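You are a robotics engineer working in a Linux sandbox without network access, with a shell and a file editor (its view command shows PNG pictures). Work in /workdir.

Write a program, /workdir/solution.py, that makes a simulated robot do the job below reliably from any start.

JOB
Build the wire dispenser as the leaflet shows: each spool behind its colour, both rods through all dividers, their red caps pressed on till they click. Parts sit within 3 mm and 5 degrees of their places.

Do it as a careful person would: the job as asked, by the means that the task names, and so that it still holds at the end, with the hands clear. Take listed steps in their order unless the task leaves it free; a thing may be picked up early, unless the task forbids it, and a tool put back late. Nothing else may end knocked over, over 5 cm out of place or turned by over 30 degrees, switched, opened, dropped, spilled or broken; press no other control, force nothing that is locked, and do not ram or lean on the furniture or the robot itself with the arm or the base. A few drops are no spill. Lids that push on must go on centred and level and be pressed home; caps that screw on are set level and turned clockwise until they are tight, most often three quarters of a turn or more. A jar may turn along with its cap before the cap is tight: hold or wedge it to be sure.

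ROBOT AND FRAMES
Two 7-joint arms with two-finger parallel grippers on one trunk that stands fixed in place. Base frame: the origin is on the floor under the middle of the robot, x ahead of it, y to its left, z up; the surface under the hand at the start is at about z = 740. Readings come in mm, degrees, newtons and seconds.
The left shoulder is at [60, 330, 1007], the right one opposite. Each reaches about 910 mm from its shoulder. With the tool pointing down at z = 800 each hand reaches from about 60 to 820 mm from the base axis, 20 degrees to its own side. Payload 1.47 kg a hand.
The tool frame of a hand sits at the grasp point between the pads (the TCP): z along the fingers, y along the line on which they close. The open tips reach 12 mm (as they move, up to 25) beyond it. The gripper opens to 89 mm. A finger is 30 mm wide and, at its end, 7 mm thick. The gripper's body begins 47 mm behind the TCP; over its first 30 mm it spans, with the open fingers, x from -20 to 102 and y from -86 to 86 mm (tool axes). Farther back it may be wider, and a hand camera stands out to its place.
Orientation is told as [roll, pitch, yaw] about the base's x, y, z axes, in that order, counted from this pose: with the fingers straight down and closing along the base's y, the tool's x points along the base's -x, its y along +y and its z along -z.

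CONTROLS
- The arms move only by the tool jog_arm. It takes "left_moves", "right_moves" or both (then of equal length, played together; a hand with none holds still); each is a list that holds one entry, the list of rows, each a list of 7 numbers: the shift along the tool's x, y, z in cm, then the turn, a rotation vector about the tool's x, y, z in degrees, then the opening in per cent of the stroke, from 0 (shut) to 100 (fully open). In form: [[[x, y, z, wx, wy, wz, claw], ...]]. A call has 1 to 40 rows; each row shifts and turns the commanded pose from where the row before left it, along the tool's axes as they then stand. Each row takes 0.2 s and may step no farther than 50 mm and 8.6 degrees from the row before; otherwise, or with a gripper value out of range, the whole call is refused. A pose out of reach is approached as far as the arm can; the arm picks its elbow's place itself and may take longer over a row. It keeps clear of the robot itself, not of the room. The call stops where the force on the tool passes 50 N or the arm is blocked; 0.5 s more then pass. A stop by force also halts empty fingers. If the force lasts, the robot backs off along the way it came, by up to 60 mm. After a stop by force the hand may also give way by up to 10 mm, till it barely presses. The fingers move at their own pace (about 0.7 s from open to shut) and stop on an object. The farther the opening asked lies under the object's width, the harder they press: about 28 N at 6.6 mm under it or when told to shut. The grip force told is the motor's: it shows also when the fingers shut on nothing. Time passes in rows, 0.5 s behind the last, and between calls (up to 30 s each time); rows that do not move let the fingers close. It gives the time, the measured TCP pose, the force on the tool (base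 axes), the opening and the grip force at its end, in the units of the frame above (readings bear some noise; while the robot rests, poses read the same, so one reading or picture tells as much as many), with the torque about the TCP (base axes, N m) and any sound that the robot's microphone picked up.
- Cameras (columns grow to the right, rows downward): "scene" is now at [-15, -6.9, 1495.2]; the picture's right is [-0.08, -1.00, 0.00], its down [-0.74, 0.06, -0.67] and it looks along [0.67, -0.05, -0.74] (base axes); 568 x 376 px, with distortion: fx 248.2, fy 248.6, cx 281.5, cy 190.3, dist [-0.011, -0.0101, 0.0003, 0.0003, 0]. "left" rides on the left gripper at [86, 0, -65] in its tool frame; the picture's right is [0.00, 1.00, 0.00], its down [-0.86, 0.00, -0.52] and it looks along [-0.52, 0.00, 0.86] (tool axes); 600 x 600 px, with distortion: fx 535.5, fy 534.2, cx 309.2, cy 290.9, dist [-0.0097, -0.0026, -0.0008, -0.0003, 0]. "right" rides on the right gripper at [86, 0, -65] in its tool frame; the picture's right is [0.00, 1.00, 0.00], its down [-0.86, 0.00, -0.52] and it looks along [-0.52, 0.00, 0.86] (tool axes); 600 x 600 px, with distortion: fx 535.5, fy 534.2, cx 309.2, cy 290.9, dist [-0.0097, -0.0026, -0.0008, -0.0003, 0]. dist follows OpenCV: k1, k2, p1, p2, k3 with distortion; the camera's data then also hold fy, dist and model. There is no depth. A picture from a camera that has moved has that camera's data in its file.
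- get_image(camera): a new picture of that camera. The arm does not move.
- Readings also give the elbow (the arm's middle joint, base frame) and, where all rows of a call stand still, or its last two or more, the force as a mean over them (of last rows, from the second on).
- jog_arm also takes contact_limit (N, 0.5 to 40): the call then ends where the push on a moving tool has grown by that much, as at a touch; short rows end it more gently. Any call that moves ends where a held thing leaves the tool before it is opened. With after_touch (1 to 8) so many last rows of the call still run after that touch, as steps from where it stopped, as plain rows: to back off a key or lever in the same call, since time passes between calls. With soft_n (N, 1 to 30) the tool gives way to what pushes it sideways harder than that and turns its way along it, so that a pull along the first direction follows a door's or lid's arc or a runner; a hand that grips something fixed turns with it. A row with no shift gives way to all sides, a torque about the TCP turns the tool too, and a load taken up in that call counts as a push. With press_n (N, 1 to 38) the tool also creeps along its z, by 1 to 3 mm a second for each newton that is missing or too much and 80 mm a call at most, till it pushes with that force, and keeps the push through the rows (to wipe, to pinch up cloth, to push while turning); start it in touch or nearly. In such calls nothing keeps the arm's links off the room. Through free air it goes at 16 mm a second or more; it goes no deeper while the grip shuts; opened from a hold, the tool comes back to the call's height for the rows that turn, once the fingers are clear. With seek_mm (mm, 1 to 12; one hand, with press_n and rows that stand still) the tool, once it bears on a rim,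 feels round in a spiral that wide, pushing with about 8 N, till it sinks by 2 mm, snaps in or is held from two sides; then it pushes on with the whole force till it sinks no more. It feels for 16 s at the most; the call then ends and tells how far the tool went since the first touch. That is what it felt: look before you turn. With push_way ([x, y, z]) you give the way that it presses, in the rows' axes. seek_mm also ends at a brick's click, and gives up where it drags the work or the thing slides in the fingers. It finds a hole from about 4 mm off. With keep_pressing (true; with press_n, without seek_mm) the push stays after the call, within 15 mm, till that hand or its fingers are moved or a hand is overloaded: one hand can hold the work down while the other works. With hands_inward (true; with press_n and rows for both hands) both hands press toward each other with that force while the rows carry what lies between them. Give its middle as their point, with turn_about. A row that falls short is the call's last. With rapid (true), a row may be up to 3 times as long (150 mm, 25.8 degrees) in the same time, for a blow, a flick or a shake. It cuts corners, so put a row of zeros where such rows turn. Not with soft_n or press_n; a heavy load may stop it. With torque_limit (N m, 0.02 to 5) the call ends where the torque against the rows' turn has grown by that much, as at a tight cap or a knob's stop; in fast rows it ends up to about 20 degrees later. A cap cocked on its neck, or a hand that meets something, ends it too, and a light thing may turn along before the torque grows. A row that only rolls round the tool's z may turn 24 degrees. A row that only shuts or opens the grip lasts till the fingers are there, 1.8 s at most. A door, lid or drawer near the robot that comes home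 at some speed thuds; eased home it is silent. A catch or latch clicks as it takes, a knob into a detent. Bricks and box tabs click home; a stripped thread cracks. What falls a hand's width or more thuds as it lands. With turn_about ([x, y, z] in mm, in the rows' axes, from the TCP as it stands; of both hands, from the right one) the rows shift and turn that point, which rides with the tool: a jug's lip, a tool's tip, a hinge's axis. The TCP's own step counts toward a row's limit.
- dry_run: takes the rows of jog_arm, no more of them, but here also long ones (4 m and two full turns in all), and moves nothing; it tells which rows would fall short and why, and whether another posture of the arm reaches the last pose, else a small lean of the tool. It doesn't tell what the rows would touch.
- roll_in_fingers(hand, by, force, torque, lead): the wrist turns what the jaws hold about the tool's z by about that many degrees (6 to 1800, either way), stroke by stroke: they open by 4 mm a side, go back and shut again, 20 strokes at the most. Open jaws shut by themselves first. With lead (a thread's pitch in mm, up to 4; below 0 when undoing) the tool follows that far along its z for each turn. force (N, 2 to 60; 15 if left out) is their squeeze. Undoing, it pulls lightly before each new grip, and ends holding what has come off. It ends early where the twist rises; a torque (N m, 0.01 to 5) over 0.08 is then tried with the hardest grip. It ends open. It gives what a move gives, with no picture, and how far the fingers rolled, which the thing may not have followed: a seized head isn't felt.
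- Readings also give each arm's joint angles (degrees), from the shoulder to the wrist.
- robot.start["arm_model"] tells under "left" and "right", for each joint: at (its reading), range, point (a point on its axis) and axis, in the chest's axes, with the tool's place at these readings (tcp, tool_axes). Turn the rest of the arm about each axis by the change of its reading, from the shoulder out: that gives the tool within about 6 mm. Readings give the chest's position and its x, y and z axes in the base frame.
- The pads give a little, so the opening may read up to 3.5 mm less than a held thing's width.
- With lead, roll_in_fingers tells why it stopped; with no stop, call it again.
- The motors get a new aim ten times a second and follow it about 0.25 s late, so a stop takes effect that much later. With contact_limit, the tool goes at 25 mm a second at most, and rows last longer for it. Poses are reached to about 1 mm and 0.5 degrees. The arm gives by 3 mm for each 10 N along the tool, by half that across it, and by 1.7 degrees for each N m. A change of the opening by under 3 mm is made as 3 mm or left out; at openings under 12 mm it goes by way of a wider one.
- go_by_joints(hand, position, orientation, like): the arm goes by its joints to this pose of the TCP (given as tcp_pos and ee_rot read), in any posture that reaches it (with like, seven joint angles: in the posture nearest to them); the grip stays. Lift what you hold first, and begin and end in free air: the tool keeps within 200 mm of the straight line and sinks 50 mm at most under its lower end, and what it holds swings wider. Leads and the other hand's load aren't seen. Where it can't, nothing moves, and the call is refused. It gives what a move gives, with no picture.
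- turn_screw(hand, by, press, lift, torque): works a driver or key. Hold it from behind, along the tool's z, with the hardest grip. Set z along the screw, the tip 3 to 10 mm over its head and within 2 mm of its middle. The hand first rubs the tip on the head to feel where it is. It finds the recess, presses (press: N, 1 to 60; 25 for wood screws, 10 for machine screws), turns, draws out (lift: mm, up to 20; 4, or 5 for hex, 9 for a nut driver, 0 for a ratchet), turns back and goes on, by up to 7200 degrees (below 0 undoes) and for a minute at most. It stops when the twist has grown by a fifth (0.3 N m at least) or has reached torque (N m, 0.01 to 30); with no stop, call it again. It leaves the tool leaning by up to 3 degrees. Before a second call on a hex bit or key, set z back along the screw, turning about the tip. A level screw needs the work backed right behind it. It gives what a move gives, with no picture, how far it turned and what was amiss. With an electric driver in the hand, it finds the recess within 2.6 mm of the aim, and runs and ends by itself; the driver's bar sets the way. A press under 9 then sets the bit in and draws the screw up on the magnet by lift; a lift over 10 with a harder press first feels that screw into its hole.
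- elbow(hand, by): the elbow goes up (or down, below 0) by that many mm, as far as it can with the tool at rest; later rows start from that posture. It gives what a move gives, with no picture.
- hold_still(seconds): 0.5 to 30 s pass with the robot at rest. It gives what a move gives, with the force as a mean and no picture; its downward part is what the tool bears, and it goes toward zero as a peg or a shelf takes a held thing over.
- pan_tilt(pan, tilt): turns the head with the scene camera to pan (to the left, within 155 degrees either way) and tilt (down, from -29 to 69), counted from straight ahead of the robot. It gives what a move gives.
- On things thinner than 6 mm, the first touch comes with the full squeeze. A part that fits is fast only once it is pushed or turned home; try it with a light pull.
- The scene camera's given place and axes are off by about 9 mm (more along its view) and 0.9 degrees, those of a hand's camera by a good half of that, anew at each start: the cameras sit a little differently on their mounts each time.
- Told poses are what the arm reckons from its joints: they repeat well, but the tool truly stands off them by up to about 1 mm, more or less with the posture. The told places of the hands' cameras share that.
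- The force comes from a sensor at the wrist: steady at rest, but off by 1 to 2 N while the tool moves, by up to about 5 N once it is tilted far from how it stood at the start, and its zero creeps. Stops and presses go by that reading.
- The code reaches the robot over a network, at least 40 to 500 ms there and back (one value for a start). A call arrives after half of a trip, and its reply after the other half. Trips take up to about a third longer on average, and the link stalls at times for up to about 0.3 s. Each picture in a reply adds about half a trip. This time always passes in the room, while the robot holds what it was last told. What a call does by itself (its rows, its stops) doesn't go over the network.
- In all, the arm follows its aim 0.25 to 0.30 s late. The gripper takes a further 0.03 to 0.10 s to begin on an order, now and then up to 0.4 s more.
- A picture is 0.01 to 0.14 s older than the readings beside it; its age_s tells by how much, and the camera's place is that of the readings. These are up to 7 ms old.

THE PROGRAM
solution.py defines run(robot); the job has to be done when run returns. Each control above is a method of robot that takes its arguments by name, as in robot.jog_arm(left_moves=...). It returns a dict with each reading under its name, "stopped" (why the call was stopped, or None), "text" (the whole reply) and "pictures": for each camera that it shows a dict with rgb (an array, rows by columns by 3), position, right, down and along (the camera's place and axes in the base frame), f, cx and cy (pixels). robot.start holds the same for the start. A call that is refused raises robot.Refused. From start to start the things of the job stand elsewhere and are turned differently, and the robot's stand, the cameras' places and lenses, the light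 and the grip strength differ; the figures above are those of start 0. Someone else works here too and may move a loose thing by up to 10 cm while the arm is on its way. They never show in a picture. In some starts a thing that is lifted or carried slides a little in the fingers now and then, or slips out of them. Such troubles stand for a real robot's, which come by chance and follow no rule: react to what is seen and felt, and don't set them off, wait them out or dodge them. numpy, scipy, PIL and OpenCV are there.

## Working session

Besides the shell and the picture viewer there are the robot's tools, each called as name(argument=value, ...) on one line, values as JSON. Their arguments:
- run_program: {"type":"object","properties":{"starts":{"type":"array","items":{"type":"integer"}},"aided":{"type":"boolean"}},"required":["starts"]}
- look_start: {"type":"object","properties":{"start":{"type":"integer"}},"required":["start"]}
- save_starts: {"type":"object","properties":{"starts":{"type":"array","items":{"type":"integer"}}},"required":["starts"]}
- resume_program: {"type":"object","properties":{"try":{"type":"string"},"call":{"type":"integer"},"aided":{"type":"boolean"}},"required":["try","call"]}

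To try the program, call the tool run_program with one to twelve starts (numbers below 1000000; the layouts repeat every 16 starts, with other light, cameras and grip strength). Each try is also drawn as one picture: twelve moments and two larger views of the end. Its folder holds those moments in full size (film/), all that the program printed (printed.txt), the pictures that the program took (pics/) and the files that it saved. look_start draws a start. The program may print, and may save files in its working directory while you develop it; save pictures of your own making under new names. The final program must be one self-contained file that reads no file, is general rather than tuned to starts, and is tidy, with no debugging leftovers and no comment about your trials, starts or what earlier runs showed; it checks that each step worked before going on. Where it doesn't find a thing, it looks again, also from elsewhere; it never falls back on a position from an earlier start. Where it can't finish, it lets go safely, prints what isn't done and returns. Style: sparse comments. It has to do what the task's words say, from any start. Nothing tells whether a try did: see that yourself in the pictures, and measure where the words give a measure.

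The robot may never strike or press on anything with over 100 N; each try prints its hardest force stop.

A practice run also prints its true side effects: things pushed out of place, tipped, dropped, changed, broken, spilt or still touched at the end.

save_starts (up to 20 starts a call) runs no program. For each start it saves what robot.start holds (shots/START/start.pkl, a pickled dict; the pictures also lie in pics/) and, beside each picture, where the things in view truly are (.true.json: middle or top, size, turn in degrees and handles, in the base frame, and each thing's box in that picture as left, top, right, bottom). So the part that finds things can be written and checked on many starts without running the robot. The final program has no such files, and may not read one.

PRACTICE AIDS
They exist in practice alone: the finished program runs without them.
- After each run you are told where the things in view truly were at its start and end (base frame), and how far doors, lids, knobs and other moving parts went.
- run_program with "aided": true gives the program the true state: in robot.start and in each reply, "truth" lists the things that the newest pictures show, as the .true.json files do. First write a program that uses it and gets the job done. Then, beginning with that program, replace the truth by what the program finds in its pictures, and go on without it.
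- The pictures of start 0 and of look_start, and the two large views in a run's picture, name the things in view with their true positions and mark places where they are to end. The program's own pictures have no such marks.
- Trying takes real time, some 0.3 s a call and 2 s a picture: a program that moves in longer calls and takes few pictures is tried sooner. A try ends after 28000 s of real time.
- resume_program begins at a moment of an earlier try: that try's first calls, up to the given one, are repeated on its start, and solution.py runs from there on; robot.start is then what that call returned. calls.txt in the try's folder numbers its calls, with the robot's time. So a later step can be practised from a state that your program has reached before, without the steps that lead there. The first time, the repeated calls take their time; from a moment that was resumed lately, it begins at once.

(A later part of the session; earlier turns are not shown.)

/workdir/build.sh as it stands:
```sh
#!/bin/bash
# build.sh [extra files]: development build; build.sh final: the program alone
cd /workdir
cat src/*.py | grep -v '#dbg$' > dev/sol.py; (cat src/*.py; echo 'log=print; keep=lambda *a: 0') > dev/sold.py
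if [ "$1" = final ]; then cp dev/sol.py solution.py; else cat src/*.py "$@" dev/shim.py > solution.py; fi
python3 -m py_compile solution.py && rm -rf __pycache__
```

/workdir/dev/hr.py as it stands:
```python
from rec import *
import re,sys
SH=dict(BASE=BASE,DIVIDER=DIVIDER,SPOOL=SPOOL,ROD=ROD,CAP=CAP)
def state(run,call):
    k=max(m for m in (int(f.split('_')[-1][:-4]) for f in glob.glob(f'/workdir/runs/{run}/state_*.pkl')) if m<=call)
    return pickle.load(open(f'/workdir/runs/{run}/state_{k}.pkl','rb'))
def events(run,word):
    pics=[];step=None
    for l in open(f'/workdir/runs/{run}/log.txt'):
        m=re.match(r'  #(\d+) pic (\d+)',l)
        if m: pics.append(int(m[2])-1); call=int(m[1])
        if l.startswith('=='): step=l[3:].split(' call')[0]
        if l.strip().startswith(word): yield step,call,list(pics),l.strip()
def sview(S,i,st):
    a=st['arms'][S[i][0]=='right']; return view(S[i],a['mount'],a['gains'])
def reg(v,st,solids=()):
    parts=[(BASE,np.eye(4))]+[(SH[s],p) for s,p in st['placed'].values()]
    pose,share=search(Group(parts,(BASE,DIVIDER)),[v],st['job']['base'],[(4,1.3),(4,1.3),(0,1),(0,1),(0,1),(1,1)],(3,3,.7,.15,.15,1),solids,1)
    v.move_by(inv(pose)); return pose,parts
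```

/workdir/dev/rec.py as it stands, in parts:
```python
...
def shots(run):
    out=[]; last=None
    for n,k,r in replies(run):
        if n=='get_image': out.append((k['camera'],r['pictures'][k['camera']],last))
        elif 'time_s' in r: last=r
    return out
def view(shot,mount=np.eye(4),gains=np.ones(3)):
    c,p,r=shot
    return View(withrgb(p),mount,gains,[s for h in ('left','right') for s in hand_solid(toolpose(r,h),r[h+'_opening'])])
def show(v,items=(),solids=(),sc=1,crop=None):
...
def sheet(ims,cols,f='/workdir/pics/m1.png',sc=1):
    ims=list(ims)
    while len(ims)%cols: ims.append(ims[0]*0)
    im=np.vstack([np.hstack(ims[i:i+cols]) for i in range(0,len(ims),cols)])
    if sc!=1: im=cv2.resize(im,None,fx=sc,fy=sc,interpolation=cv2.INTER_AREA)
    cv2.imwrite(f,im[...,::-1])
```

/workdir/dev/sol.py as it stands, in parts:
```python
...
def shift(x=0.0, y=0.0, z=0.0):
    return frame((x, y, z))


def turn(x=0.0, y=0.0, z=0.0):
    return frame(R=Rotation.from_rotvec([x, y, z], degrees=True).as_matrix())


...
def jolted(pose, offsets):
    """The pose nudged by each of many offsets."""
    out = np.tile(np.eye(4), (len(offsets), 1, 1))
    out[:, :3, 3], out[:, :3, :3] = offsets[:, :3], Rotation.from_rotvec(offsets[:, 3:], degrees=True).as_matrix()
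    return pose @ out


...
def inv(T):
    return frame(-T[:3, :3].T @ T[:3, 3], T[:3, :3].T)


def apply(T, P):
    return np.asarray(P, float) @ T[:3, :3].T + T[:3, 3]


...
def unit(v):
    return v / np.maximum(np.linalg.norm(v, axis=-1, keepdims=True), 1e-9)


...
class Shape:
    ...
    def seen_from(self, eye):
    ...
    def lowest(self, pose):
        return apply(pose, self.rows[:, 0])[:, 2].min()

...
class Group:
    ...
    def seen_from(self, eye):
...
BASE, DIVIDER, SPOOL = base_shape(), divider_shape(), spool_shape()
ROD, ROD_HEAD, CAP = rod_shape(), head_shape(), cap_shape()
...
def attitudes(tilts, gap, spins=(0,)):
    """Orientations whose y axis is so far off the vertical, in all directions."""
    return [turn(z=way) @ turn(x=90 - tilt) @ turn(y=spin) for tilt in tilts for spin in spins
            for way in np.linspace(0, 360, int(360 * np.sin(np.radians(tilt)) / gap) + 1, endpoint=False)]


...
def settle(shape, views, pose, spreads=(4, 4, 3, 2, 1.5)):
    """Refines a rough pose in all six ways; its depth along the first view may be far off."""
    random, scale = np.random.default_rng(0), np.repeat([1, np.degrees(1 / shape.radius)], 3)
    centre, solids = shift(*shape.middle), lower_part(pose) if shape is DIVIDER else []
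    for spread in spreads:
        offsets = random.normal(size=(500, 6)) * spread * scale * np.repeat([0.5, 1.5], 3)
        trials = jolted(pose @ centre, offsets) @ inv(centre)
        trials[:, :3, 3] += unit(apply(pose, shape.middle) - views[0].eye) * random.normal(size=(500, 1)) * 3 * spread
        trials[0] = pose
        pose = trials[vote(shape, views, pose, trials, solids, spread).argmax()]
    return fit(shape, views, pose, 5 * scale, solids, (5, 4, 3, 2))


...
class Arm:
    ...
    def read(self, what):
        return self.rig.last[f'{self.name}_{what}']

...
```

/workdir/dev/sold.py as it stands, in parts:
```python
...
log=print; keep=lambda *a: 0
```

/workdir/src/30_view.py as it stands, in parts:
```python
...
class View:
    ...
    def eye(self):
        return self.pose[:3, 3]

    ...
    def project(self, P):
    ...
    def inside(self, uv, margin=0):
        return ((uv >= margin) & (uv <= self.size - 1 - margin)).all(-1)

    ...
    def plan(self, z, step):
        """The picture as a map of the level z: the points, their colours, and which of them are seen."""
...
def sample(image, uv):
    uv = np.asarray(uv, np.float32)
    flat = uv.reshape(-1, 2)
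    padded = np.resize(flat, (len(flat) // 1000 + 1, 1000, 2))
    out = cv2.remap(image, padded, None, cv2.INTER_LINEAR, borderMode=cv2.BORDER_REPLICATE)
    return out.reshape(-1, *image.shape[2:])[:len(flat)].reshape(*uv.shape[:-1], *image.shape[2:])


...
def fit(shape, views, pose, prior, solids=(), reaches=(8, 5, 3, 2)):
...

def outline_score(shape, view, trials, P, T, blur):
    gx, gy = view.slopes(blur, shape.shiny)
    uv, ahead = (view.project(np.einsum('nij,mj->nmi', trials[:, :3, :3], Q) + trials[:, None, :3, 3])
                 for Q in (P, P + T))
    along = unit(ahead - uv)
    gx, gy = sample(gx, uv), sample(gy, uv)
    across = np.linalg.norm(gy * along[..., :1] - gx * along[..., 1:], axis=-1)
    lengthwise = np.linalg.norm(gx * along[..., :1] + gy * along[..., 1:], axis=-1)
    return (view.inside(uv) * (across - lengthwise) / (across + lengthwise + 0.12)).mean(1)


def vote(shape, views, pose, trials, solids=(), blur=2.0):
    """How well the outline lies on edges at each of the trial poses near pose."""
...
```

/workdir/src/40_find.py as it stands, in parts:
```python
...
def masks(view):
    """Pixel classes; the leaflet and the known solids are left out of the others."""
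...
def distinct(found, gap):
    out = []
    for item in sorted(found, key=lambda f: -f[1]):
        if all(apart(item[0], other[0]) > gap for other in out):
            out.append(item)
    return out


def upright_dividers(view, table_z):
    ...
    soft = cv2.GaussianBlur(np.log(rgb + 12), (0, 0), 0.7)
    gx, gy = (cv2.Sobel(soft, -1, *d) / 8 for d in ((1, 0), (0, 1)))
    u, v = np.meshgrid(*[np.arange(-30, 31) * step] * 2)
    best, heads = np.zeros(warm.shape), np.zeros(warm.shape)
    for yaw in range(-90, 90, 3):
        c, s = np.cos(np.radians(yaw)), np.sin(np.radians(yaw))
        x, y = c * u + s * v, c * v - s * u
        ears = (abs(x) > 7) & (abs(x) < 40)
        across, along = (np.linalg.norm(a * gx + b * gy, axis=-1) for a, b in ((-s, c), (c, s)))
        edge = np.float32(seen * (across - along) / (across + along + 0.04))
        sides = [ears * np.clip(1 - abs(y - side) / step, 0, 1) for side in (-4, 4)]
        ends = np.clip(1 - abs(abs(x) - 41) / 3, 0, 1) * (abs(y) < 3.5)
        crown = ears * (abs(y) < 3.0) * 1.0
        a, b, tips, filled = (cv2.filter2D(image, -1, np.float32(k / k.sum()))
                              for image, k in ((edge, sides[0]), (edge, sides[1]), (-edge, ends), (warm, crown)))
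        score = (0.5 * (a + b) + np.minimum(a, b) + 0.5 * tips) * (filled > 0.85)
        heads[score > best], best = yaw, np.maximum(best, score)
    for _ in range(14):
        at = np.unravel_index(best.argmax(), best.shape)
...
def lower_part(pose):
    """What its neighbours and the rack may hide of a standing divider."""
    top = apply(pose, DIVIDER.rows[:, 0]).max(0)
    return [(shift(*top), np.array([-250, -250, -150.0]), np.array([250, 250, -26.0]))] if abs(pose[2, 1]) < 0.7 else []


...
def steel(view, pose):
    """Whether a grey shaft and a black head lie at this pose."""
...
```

View /workdir/pics/m1.png

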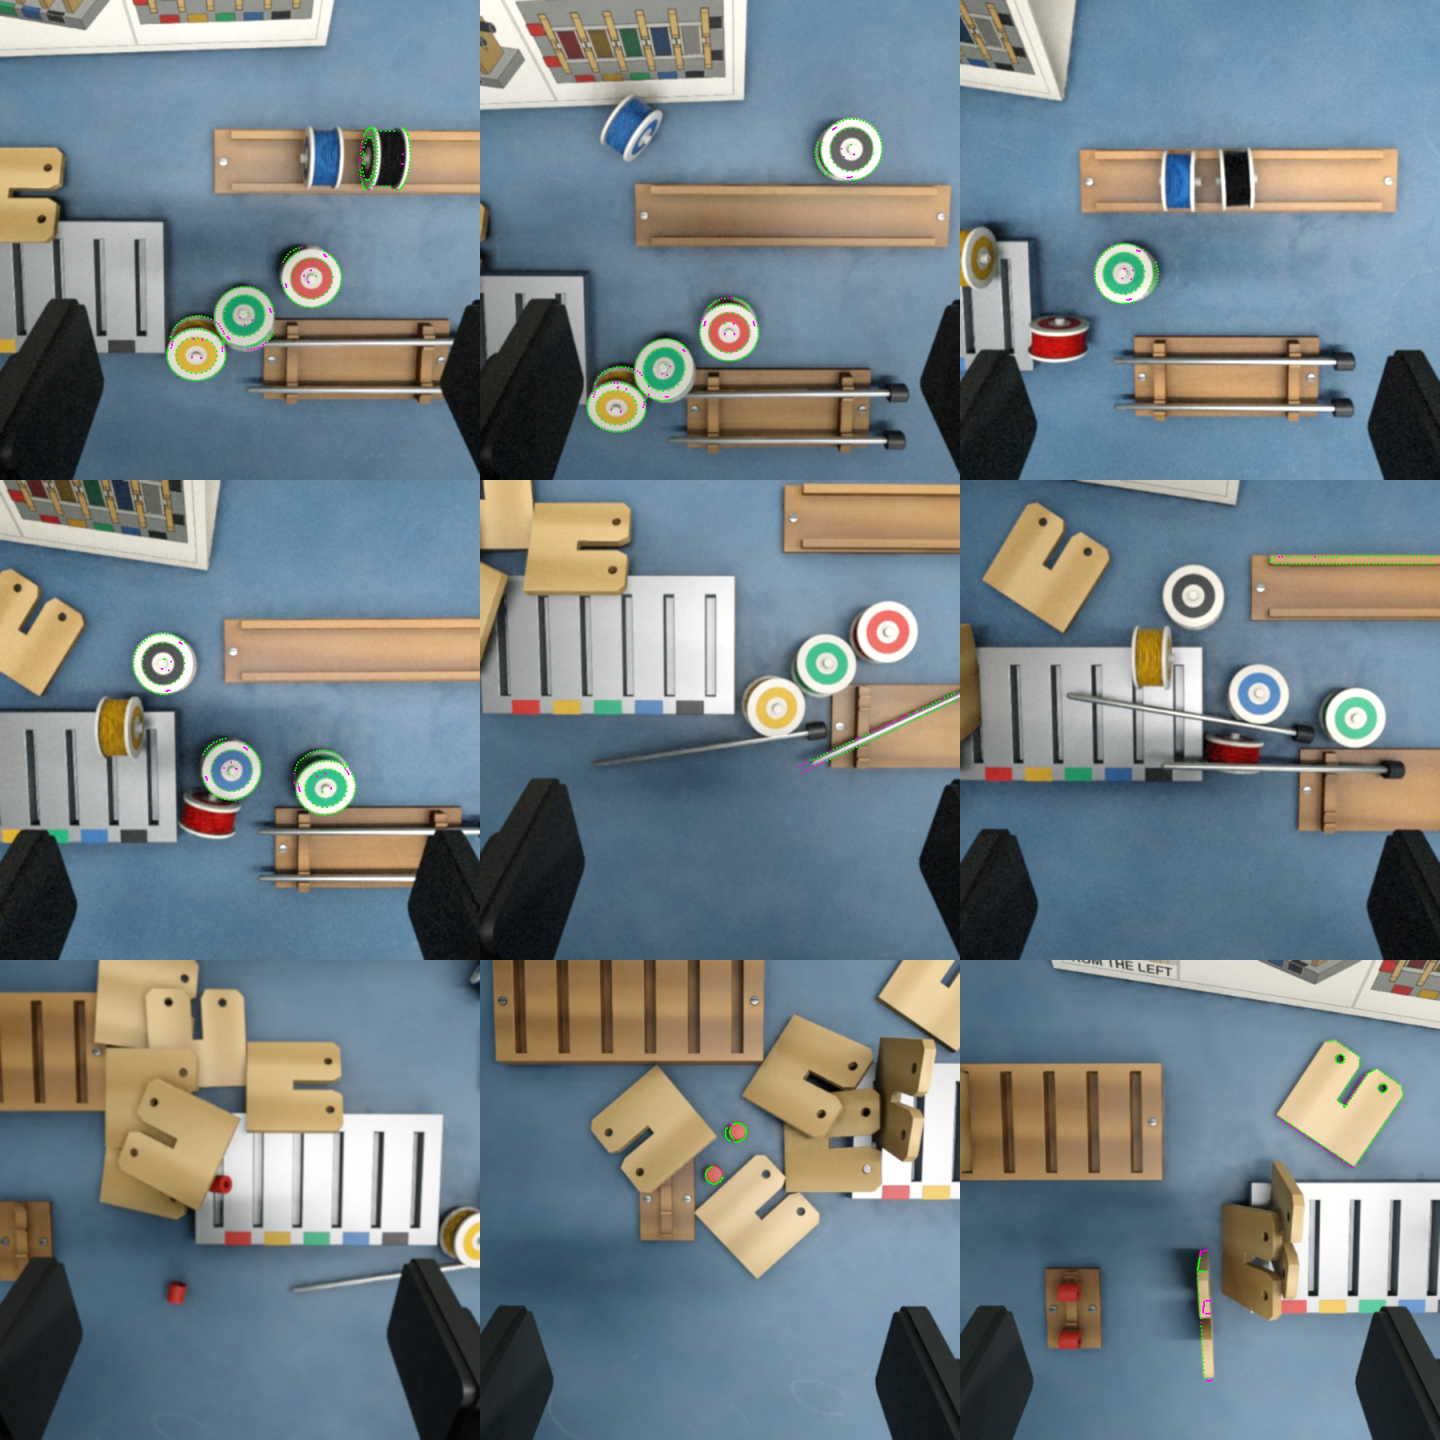

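```bash
cd /workdir && cat > src/45_stray.py <<'P'


def attitudes(tilts, gap, spins=(0,)):
    """Orientations whose y axis is so far off the vertical, in all directions."""
    return [turn(z=way) @ turn(x=90 - tilt) @ turn(y=spin) for tilt in tilts for spin in spins
            for way in np.linspace(0, 360, int(360 * np.sin(np.radians(tilt)) / gap) + 1, endpoint=False)]


def tumbled(shape, view, colour, ways, table_z):
    """Rough poses of parts that lie any way round where the picture shows their colour."""
    step, level_z, pad = 1.5, table_z + 8, 200
    P, rgb, seen = view.plan(level_z, step)
    fill = np.float32(sample(np.float32(masks(view)[colour]), view.project(P)) * seen)
    soft = cv2.GaussianBlur(np.log(rgb + 12), (0, 0), min(1.6, shape.radius / 10))
    gx, gy = (cv2.Sobel(soft, -1, *d) / 5 for d in ((1, 0), (0, 1)))
    layers = [seen * edge_strength(gx, gy, np.cos(a), np.sin(a), 0.12) for a in np.arange(16) * np.pi / 16]
    layers = np.pad(np.float32([*layers, fill]), ((0, 0), (pad, pad), (pad, pad)))
    stride = 2 if shape.radius > 20 else 1
    rows, columns = stride * np.array(np.nonzero(cv2.dilate(fill, np.ones((9, 9)))[::stride, ::stride] > 0.5))
    if not len(rows):
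        return
    seeds, flat = np.ravel_multi_index((0, rows + pad, columns + pad), layers.shape), layers.ravel()
    best, winners = np.zeros(len(seeds)), np.zeros((len(seeds), 4, 4))
    for way, rise in itertools.product(ways, (5, 40, 85)):
        pose = way @ shift(*-shape.middle)
        pose[:3, 3] += (*view.eye[:2], table_z + rise - shape.lowest(pose))
        Q, T = shape.seen_from(apply(inv(pose), view.eye))
        pick = np.linspace(0, len(Q) - 1, 40).astype(int)
        spots = apply(pose, [Q[pick], Q[pick] + T[pick], 0.7 * Q[pick] + 0.3 * shape.middle]) - view.eye
        spots = spots[..., :2] / spots[..., 2:] * (level_z - view.eye[2]) / step
        dx, dy = (spots[1] - spots[0]).T
        layer = np.round(np.arctan2(dy, dx) * 16 / np.pi).astype(int) % 16
        edges, inner = np.round(spots[[0, 2]]).astype(int) @ (1, layers.shape[2])
        score = flat[seeds + (edges + layer * layers[0].size)[:, None]].mean(0)
        score *= flat[seeds + (inner[::4] + 16 * layers[0].size)[:, None]].mean(0)
        winners[score > best], best = pose, np.maximum(best, score)
    for _ in range(16):
        i = best.argmax()
        if best[i] < 0.2:
            return
        pose, ray = winners[i].copy(), P[rows[i], columns[i]] - view.eye
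        pose[:2, 3] += ray[:2] / ray[2] * (apply(pose, shape.middle)[2] - view.eye[2])
        best[np.hypot(rows - rows[i], columns - columns[i]) * step < 0.45 * shape.radius] = 0
        yield settle(shape, [view], pose, (3, 2))[0]


def settle(shape, views, pose, spreads=(4, 4, 3, 2, 1.5)):
    """Refines a rough pose in all six ways; its depth along the first view may be far off."""
    random, scale = np.random.default_rng(0), np.repeat([1, np.degrees(1 / shape.radius)], 3)
    centre, solids = shift(*shape.middle), lower_part(pose) if shape is DIVIDER else []
    best = fit(shape, views, pose, 5 * scale, solids, (5, 4, 3, 2))
    for spread in spreads:
        offsets = random.normal(size=(500, 6)) * spread * scale * np.repeat([0.5, 1.5], 3)
        trials = jolted(pose @ centre, offsets) @ inv(centre)
        trials[:, :3, 3] += unit(apply(pose, shape.middle) - views[0].eye) * random.normal(size=(500, 1)) * 3 * spread
        trials[0] = pose
        pose = trials[vote(shape, views, pose, trials, solids, min(spread, max(1.5, shape.radius / 8))).argmax()]
    return max(best, fit(shape, views, pose, 5 * scale, solids, (5, 4, 3, 2)), key=lambda f: f[1])


def confirmed(shape, views, guesses, table_z):
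    """Those of the guesses that all views agree on, refined."""
    found = []
    for pose in guesses:
        pose, share = settle(shape, views, pose)
        log('   guess', round(share, 2), apply(pose, shape.middle).round(), 'tilt', np.degrees(np.arccos(abs(pose[2, 1]))).round(), 'low', round(shape.lowest(pose) - table_z, 1)) #dbg
        if share > 0.62 and shape.lowest(pose) > table_z - 4 and (shape is not ROD or steel(views[0], pose)):
            found.append((pose @ shift(*shape.middle), share))
    return [pose @ shift(*-shape.middle) for pose, _ in distinct(found, min(20, shape.radius))]
P
python3 - <<'P'
def sub(f, a, b, n=1):
    s=open(f).read()
    assert s.count(a)>=1, (f,a)
    assert n==0 or s.count(a)==n, (f,a,s.count(a))
    open(f,'w').write(s.replace(a,b))
f='/workdir/src/30_view.py'
sub(f,'''def outline_score(''','''def edge_strength(gx, gy, c, s, floor):
    """From -1 to 1: how plainly the slopes gx, gy show an edge that runs along (c, s)."""
    across, along = np.linalg.norm(gy * c - gx * s, axis=-1), np.linalg.norm(gx * c + gy * s, axis=-1)
    return (across - along) / (across + along + floor)


def outline_score(''')
sub(f,'''    gx, gy = sample(gx, uv), sample(gy, uv)
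    across = np.linalg.norm(gy * along[..., :1] - gx * along[..., 1:], axis=-1)
    lengthwise = np.linalg.norm(gx * along[..., :1] + gy * along[..., 1:], axis=-1)
    return (view.inside(uv) * (across - lengthwise) / (across + lengthwise + 0.12)).mean(1)
''','''    return (view.inside(uv) * edge_strength(sample(gx, uv), sample(gy, uv), along[..., :1], along[..., 1:], 0.12)).mean(1)
''')
f='/workdir/src/40_find.py'
sub(f,'''        across, along = (np.linalg.norm(a * gx + b * gy, axis=-1) for a, b in ((-s, c), (c, s)))
        edge = np.float32(seen * (across - along) / (across + along + 0.04))
''','''        edge = np.float32(seen * edge_strength(gx, gy, c, s, 0.04))
''')
P
./build.sh; cat > dev/s1.py <<'P'
import sys, sold; sys.modules['sol']=sold
from hr import *
import time
W={'D':(DIVIDER,'plywood',attitudes(range(0,90,17),17,np.arange(0,360,7.5)),upright_dividers),'S':(SPOOL,'thing',attitudes(range(0,91,15),15),rolling_spools),
   'R':(ROD,'thing',[],lying_rods),'C':(CAP,'red',attitudes(range(0,91,30),25),lying_caps)}
if __name__=='__main__':
  ims=[]
  for a in sys.argv[1:]:
    run,src={'a':('013_start16','012_start16'),'b':('014_start21','012_start21'),'c':('012_start22','012_start22')}[a[0]]
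    S=shots(run); st=state(src,100); i=int(a[2:]); shape,m,ways,det=W[a[1]]
    V=[sview(S,i+k,st) for k in range(3)]; tz=st['job']['base'][2,3]-22
    t=time.time(); g=[f[0] for f in det(V[0],tz)]; print('special',len(g)); F=confirmed(shape,V,g+list(tumbled(shape,V[0],m,ways,tz)),tz); t=time.time()-t
    print(a,len(ways),round(t,1)); ims.append(show(V[0],[(shape,q) for q in F]))
  sheet(ims,3,sc=0.8)
P
cd dev; (python3 s1.py aS54 bS44 aR60 aR65 bR60 bR65 aC78 cD24 cD31| awk '$1!="guess" || $2>0.55')
```

```text
special 0
   guess 0.6 [ 755. -406.  758.] tilt 11.0 low 1.5
   guess 0.6 [ 596. -306.  754.] tilt 17.0 low -4.6
   guess 0.82 [ 563. -249.  762.] tilt 28.0 low -0.5
   guess 0.86 [ 755. -404.  756.] tilt 1.0 low 3.5
   guess 0.86 [ 599. -304.  756.] tilt 1.0 low 3.3
   guess 0.83 [ 562. -249.  762.] tilt 31.0 low -1.4
   guess 0.58 [ 598. -304.  757.] tilt 9.0 low 1.7
   guess 0.82 [ 534. -206.  755.] tilt 11.0 low -0.9
   guess 0.82 [ 563. -249.  762.] tilt 29.0 low -0.4
   guess 0.62 [ 754. -407.  757.] tilt 14.0 low -0.3
   guess 0.8 [ 564. -249.  762.] tilt 24.0 low 0.5
   guess 0.85 [ 599. -304.  756.] tilt 1.0 low 3.1
aS54 107 13.3
special 3
   guess 0.9 [ 698. -211.  771.] tilt 90.0 low 5.8
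   guess 0.86 [ 563. -104.  764.] tilt 90.0 low -0.8
   guess 0.63 [ 699. -253.  771.] tilt 89.0 low 5.5
   guess 0.82 [ 618. -163.  757.] tilt 13.0 low -0.9
   guess 0.81 [ 618. -163.  757.] tilt 13.0 low -0.7
   guess 0.81 [ 618. -163.  757.] tilt 13.0 low -0.7
bS44 107 12.9
special 2
   guess 0.75 [ 498. -355.  762.] tilt 89.0 low 12.7
   guess 0.75 [ 536. -338.  757.] tilt 85.0 low -0.3
aR60 0 2.0
special 0
aR65 0 0.4
special 2
   guess 0.79 [ 558. -149.  779.] tilt 75.0 low 5.3
   guess 0.7 [ 498. -255.  761.] tilt 89.0 low 11.1
bR60 0 1.9
special 1
   guess 0.73 [ 544. -147.  775.] tilt 79.0 low 6.8
bR65 0 1.3
special 3
   guess 0.56 [481.  59. 747.] tilt 5.0 low -1.8
   guess 0.61 [585.  17. 769.] tilt 69.0 low 19.4
   guess 0.61 [481.  59. 747.] tilt 8.0 low -2.0
   guess 0.64 [586.  13. 775.] tilt 17.0 low 25.2
   guess 0.99 [482.  58. 748.] tilt 89.0 low -0.0
   guess 0.75 [481.  59. 747.] tilt 16.0 low -2.9
   guess 0.58 [584.  16. 764.] tilt 22.0 low 13.4
   guess 0.59 [583.  16. 764.] tilt 22.0 low 13.6
   guess 0.66 [478.  59. 749.] tilt 33.0 low -2.4
   guess 0.62 [482.  58. 748.] tilt 5.0 low -0.8
   guess 0.71 [481.  58. 748.] tilt 13.0 low -1.6
aC78 37 8.9
special 5
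   guess 0.84 [697. 276. 787.] tilt 89.0 low 6.2
   guess 0.86 [700. 424. 787.] tilt 89.0 low 6.2
   guess 0.85 [699. 313. 787.] tilt 89.0 low 6.7
   guess 0.84 [699. 388. 787.] tilt 89.0 low 6.3
   guess 0.84 [699. 350. 787.] tilt 90.0 low 6.4
   guess 0.84 [698. 276. 787.] tilt 90.0 low 5.5
   guess 0.71 [700. 312. 787.] tilt 89.0 low 6.0
   guess 0.71 [700. 312. 787.] tilt 89.0 low 6.2
   guess 0.71 [700. 349. 787.] tilt 89.0 low 5.8
   guess 0.58 [718. 273. 787.] tilt 86.0 low 6.0
   guess 0.7 [700. 387. 787.] tilt 90.0 low 5.6
   guess 0.69 [687. 283. 773.] tilt 80.0 low -14.4
   guess 1.0 [714. 314. 774.] tilt 90.0 low -17.2
cD24 3792 21.2
special 4
   guess 0.88 [700. 425. 787.] tilt 89.0 low 6.4
   guess 0.82 [700. 388. 787.] tilt 89.0 low 6.2
   guess 0.81 [699. 313. 787.] tilt 90.0 low 6.8
   guess 0.85 [699. 350. 787.] tilt 90.0 low 6.5
   guess 0.92 [740. 234. 762.] tilt 1.0 low 17.9
   guess 0.8 [699. 313. 787.] tilt 90.0 low 6.8
   guess 0.71 [700. 424. 786.] tilt 90.0 low 5.6
   guess 0.71 [699. 350. 787.] tilt 90.0 low 6.1
   guess 0.7 [700. 387. 787.] tilt 90.0 low 5.6
cD31 3792 23.5
```

View /workdir/pics/m1.png

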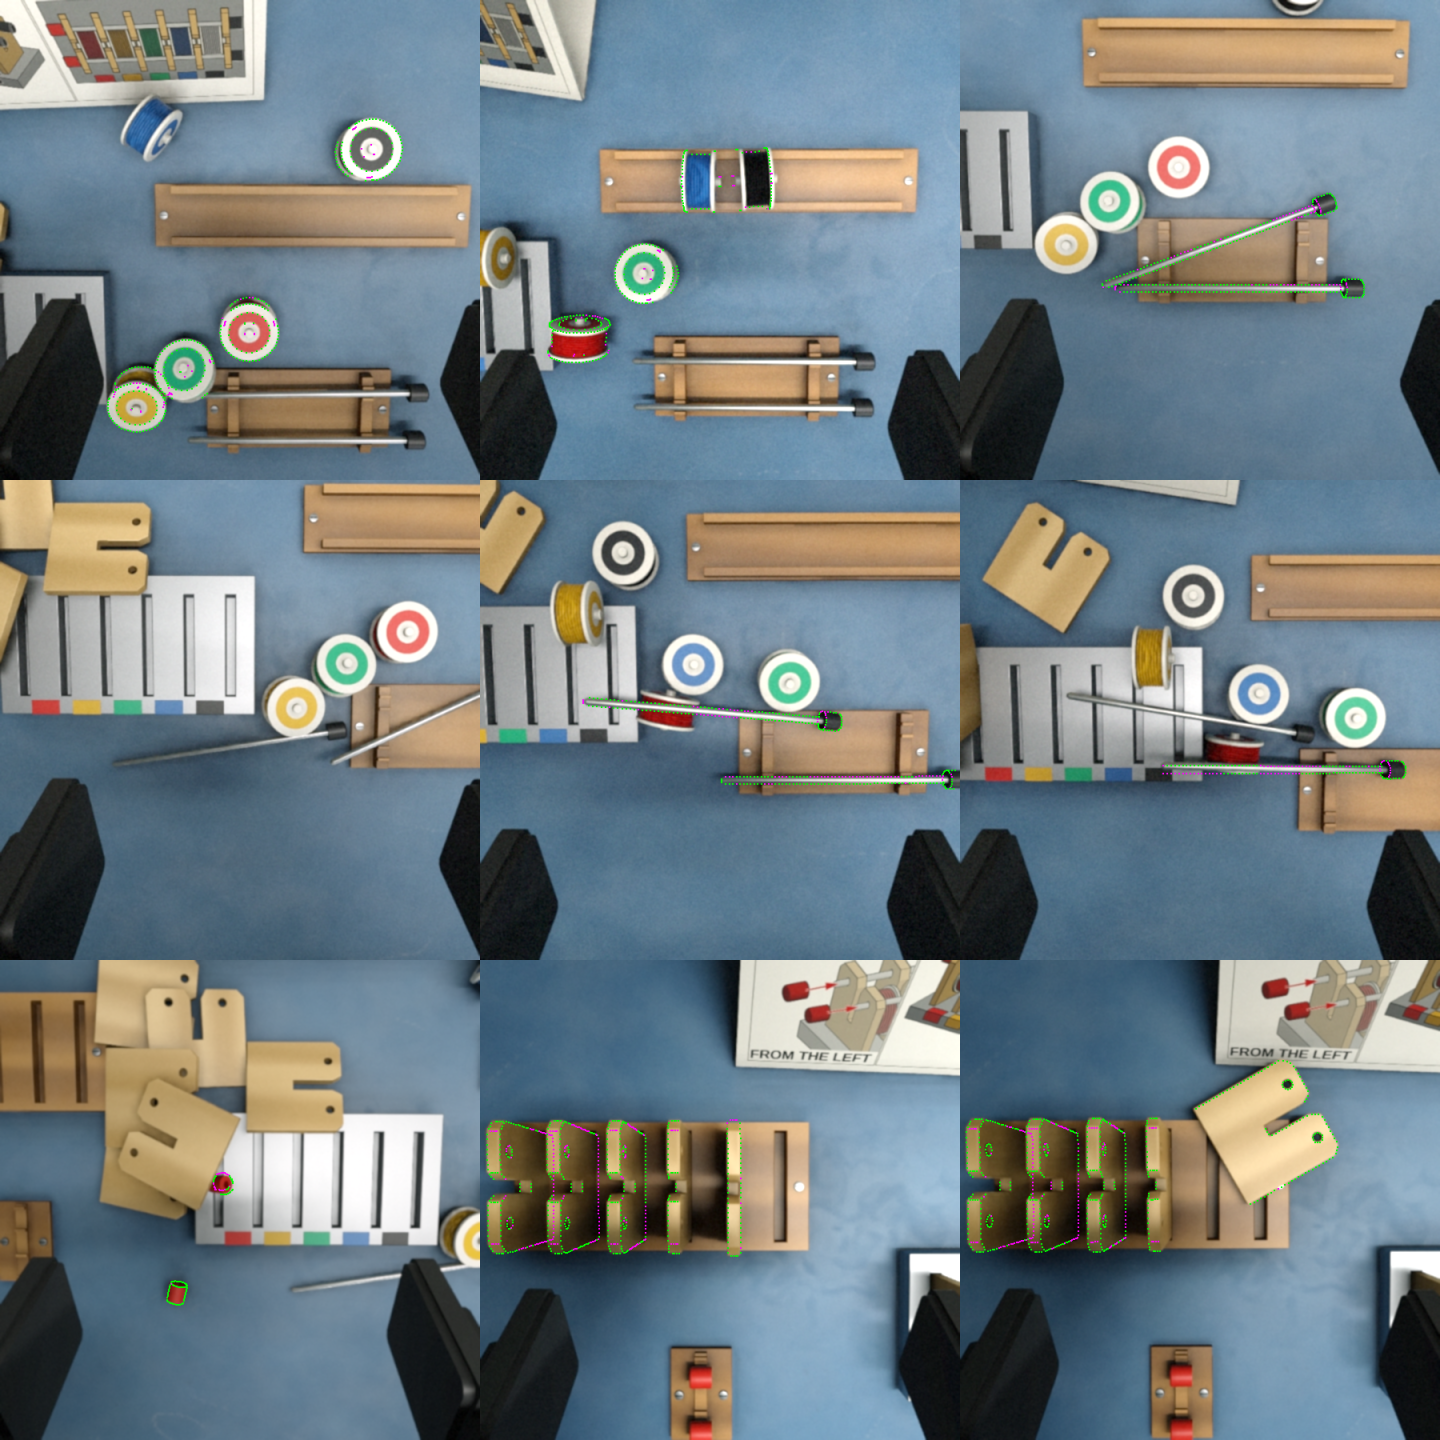

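```bash
cd /workdir/dev && cat > s3.py <<'P'
from hr import *
S=shots('012_start22'); st=state('012_start22',100)
V=[sview(S,i,st) for i in (31,32,33)]
ims=[]
for v in V:
    im=show(v); m=masks(v); im[m['leaflet']]=im[m['leaflet']]//2+np.uint8([120,0,0]); ims.append(im)
    print(v.eye)
ims+= [show(v)//3+np.uint8(masks(v)['table'][...,None]*np.array([0,150,0])) for v in V]
sheet(ims,3,sc=0.8)
P
python3 s3.py; cat ../start0/pics/000_scene.json | head -c 600
```

```text
[ 697.2   278.57 1091.13]
[ 815.57  280.89 1067.57]
[ 770.72  188.61 1070.24]
{"position": [-15.0, -6.9, 1495.2], "right": [-0.0797, -0.9968, 0.0], "down": [-0.7423, 0.0593, -0.6674], "along": [0.6653, -0.0532, -0.7447], "f": 248.2, "cx": 281.5, "cy": 190.3, "fy": 248.6, "dist": [-0.011, -0.0101, 0.0003, 0.0003, 0], "model": "radial", "age_s": 0.091}
```

View /workdir/pics/m1.png

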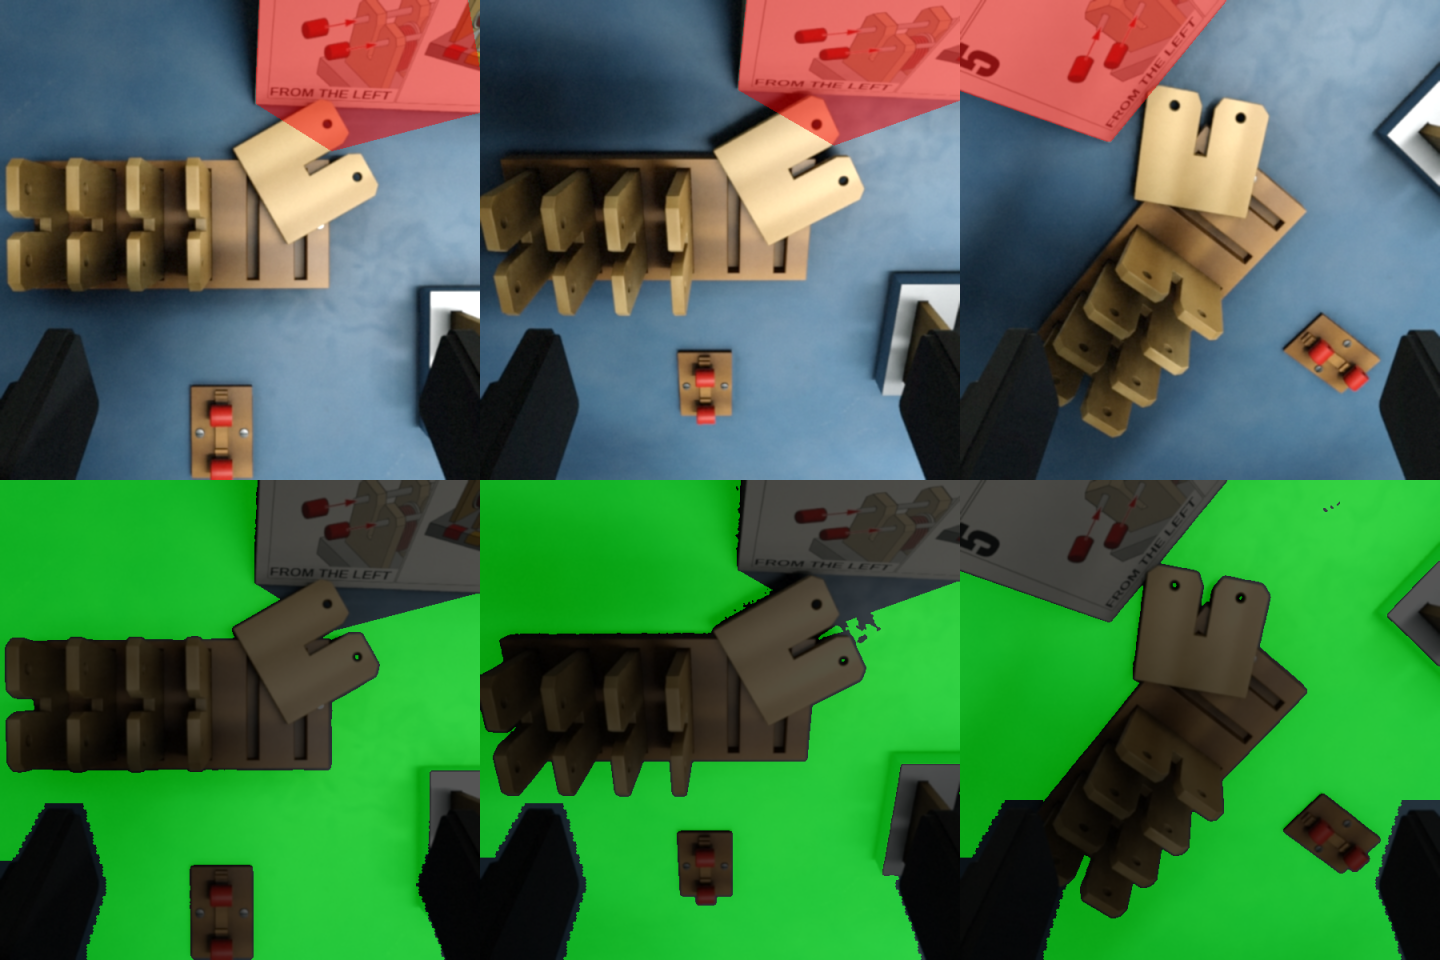

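```bash
cd /workdir/dev && cat > s3.py <<'P'
from hr import *
S=shots('012_start22'); st=state('012_start22',100)
V=[sview(S,i,st) for i in (31,32,33)]
for uv in ([(394,35),(415,44),(160,50)],[(321,130),(325,114),(188,174)]):
    r=least_squares(lambda p: np.concatenate([v.project(p)-u for v,u in zip(V,uv)]),[800,200,760]); print(r.x,r.fun)
P
python3 s3.py
```

```text
[835.92 226.34 782.66] [  6.65   7.17   6.14 -13.    -0.72  13.97]
[796.16 271.14 746.25] [ 0.71  0.22  0.04 -1.    0.23  1.08]
```

```bash
cd /workdir/dev && cat > s3.py <<'P'
from hr import *
S=shots('012_start22'); st=state('012_start22',100)
V=[sview(S,i,st) for i in (31,32,33)]
for uv in ([(394,35),(415,44),(150,90)],[(422,62),(425,67),(185,90)],[(422,62),(425,67),(186,92)]):
    r=least_squares(lambda p: np.concatenate([v.project(p)-u for v,u in zip(V,uv)]),[800,200,760]); print(r.x,r.fun)
P
python3 s3.py
```

```text
[827.96 234.23 808.92] [ 0.06 -0.14 -1.35  2.23 -1.07 -2.36]
[817.51 224.04 800.95] [-11.23  -1.01   5.97   4.86  -0.64  -4.96]
[817.08 224.25 801.61] [-11.39  -0.72   5.75   5.86  -1.46  -5.98]
```

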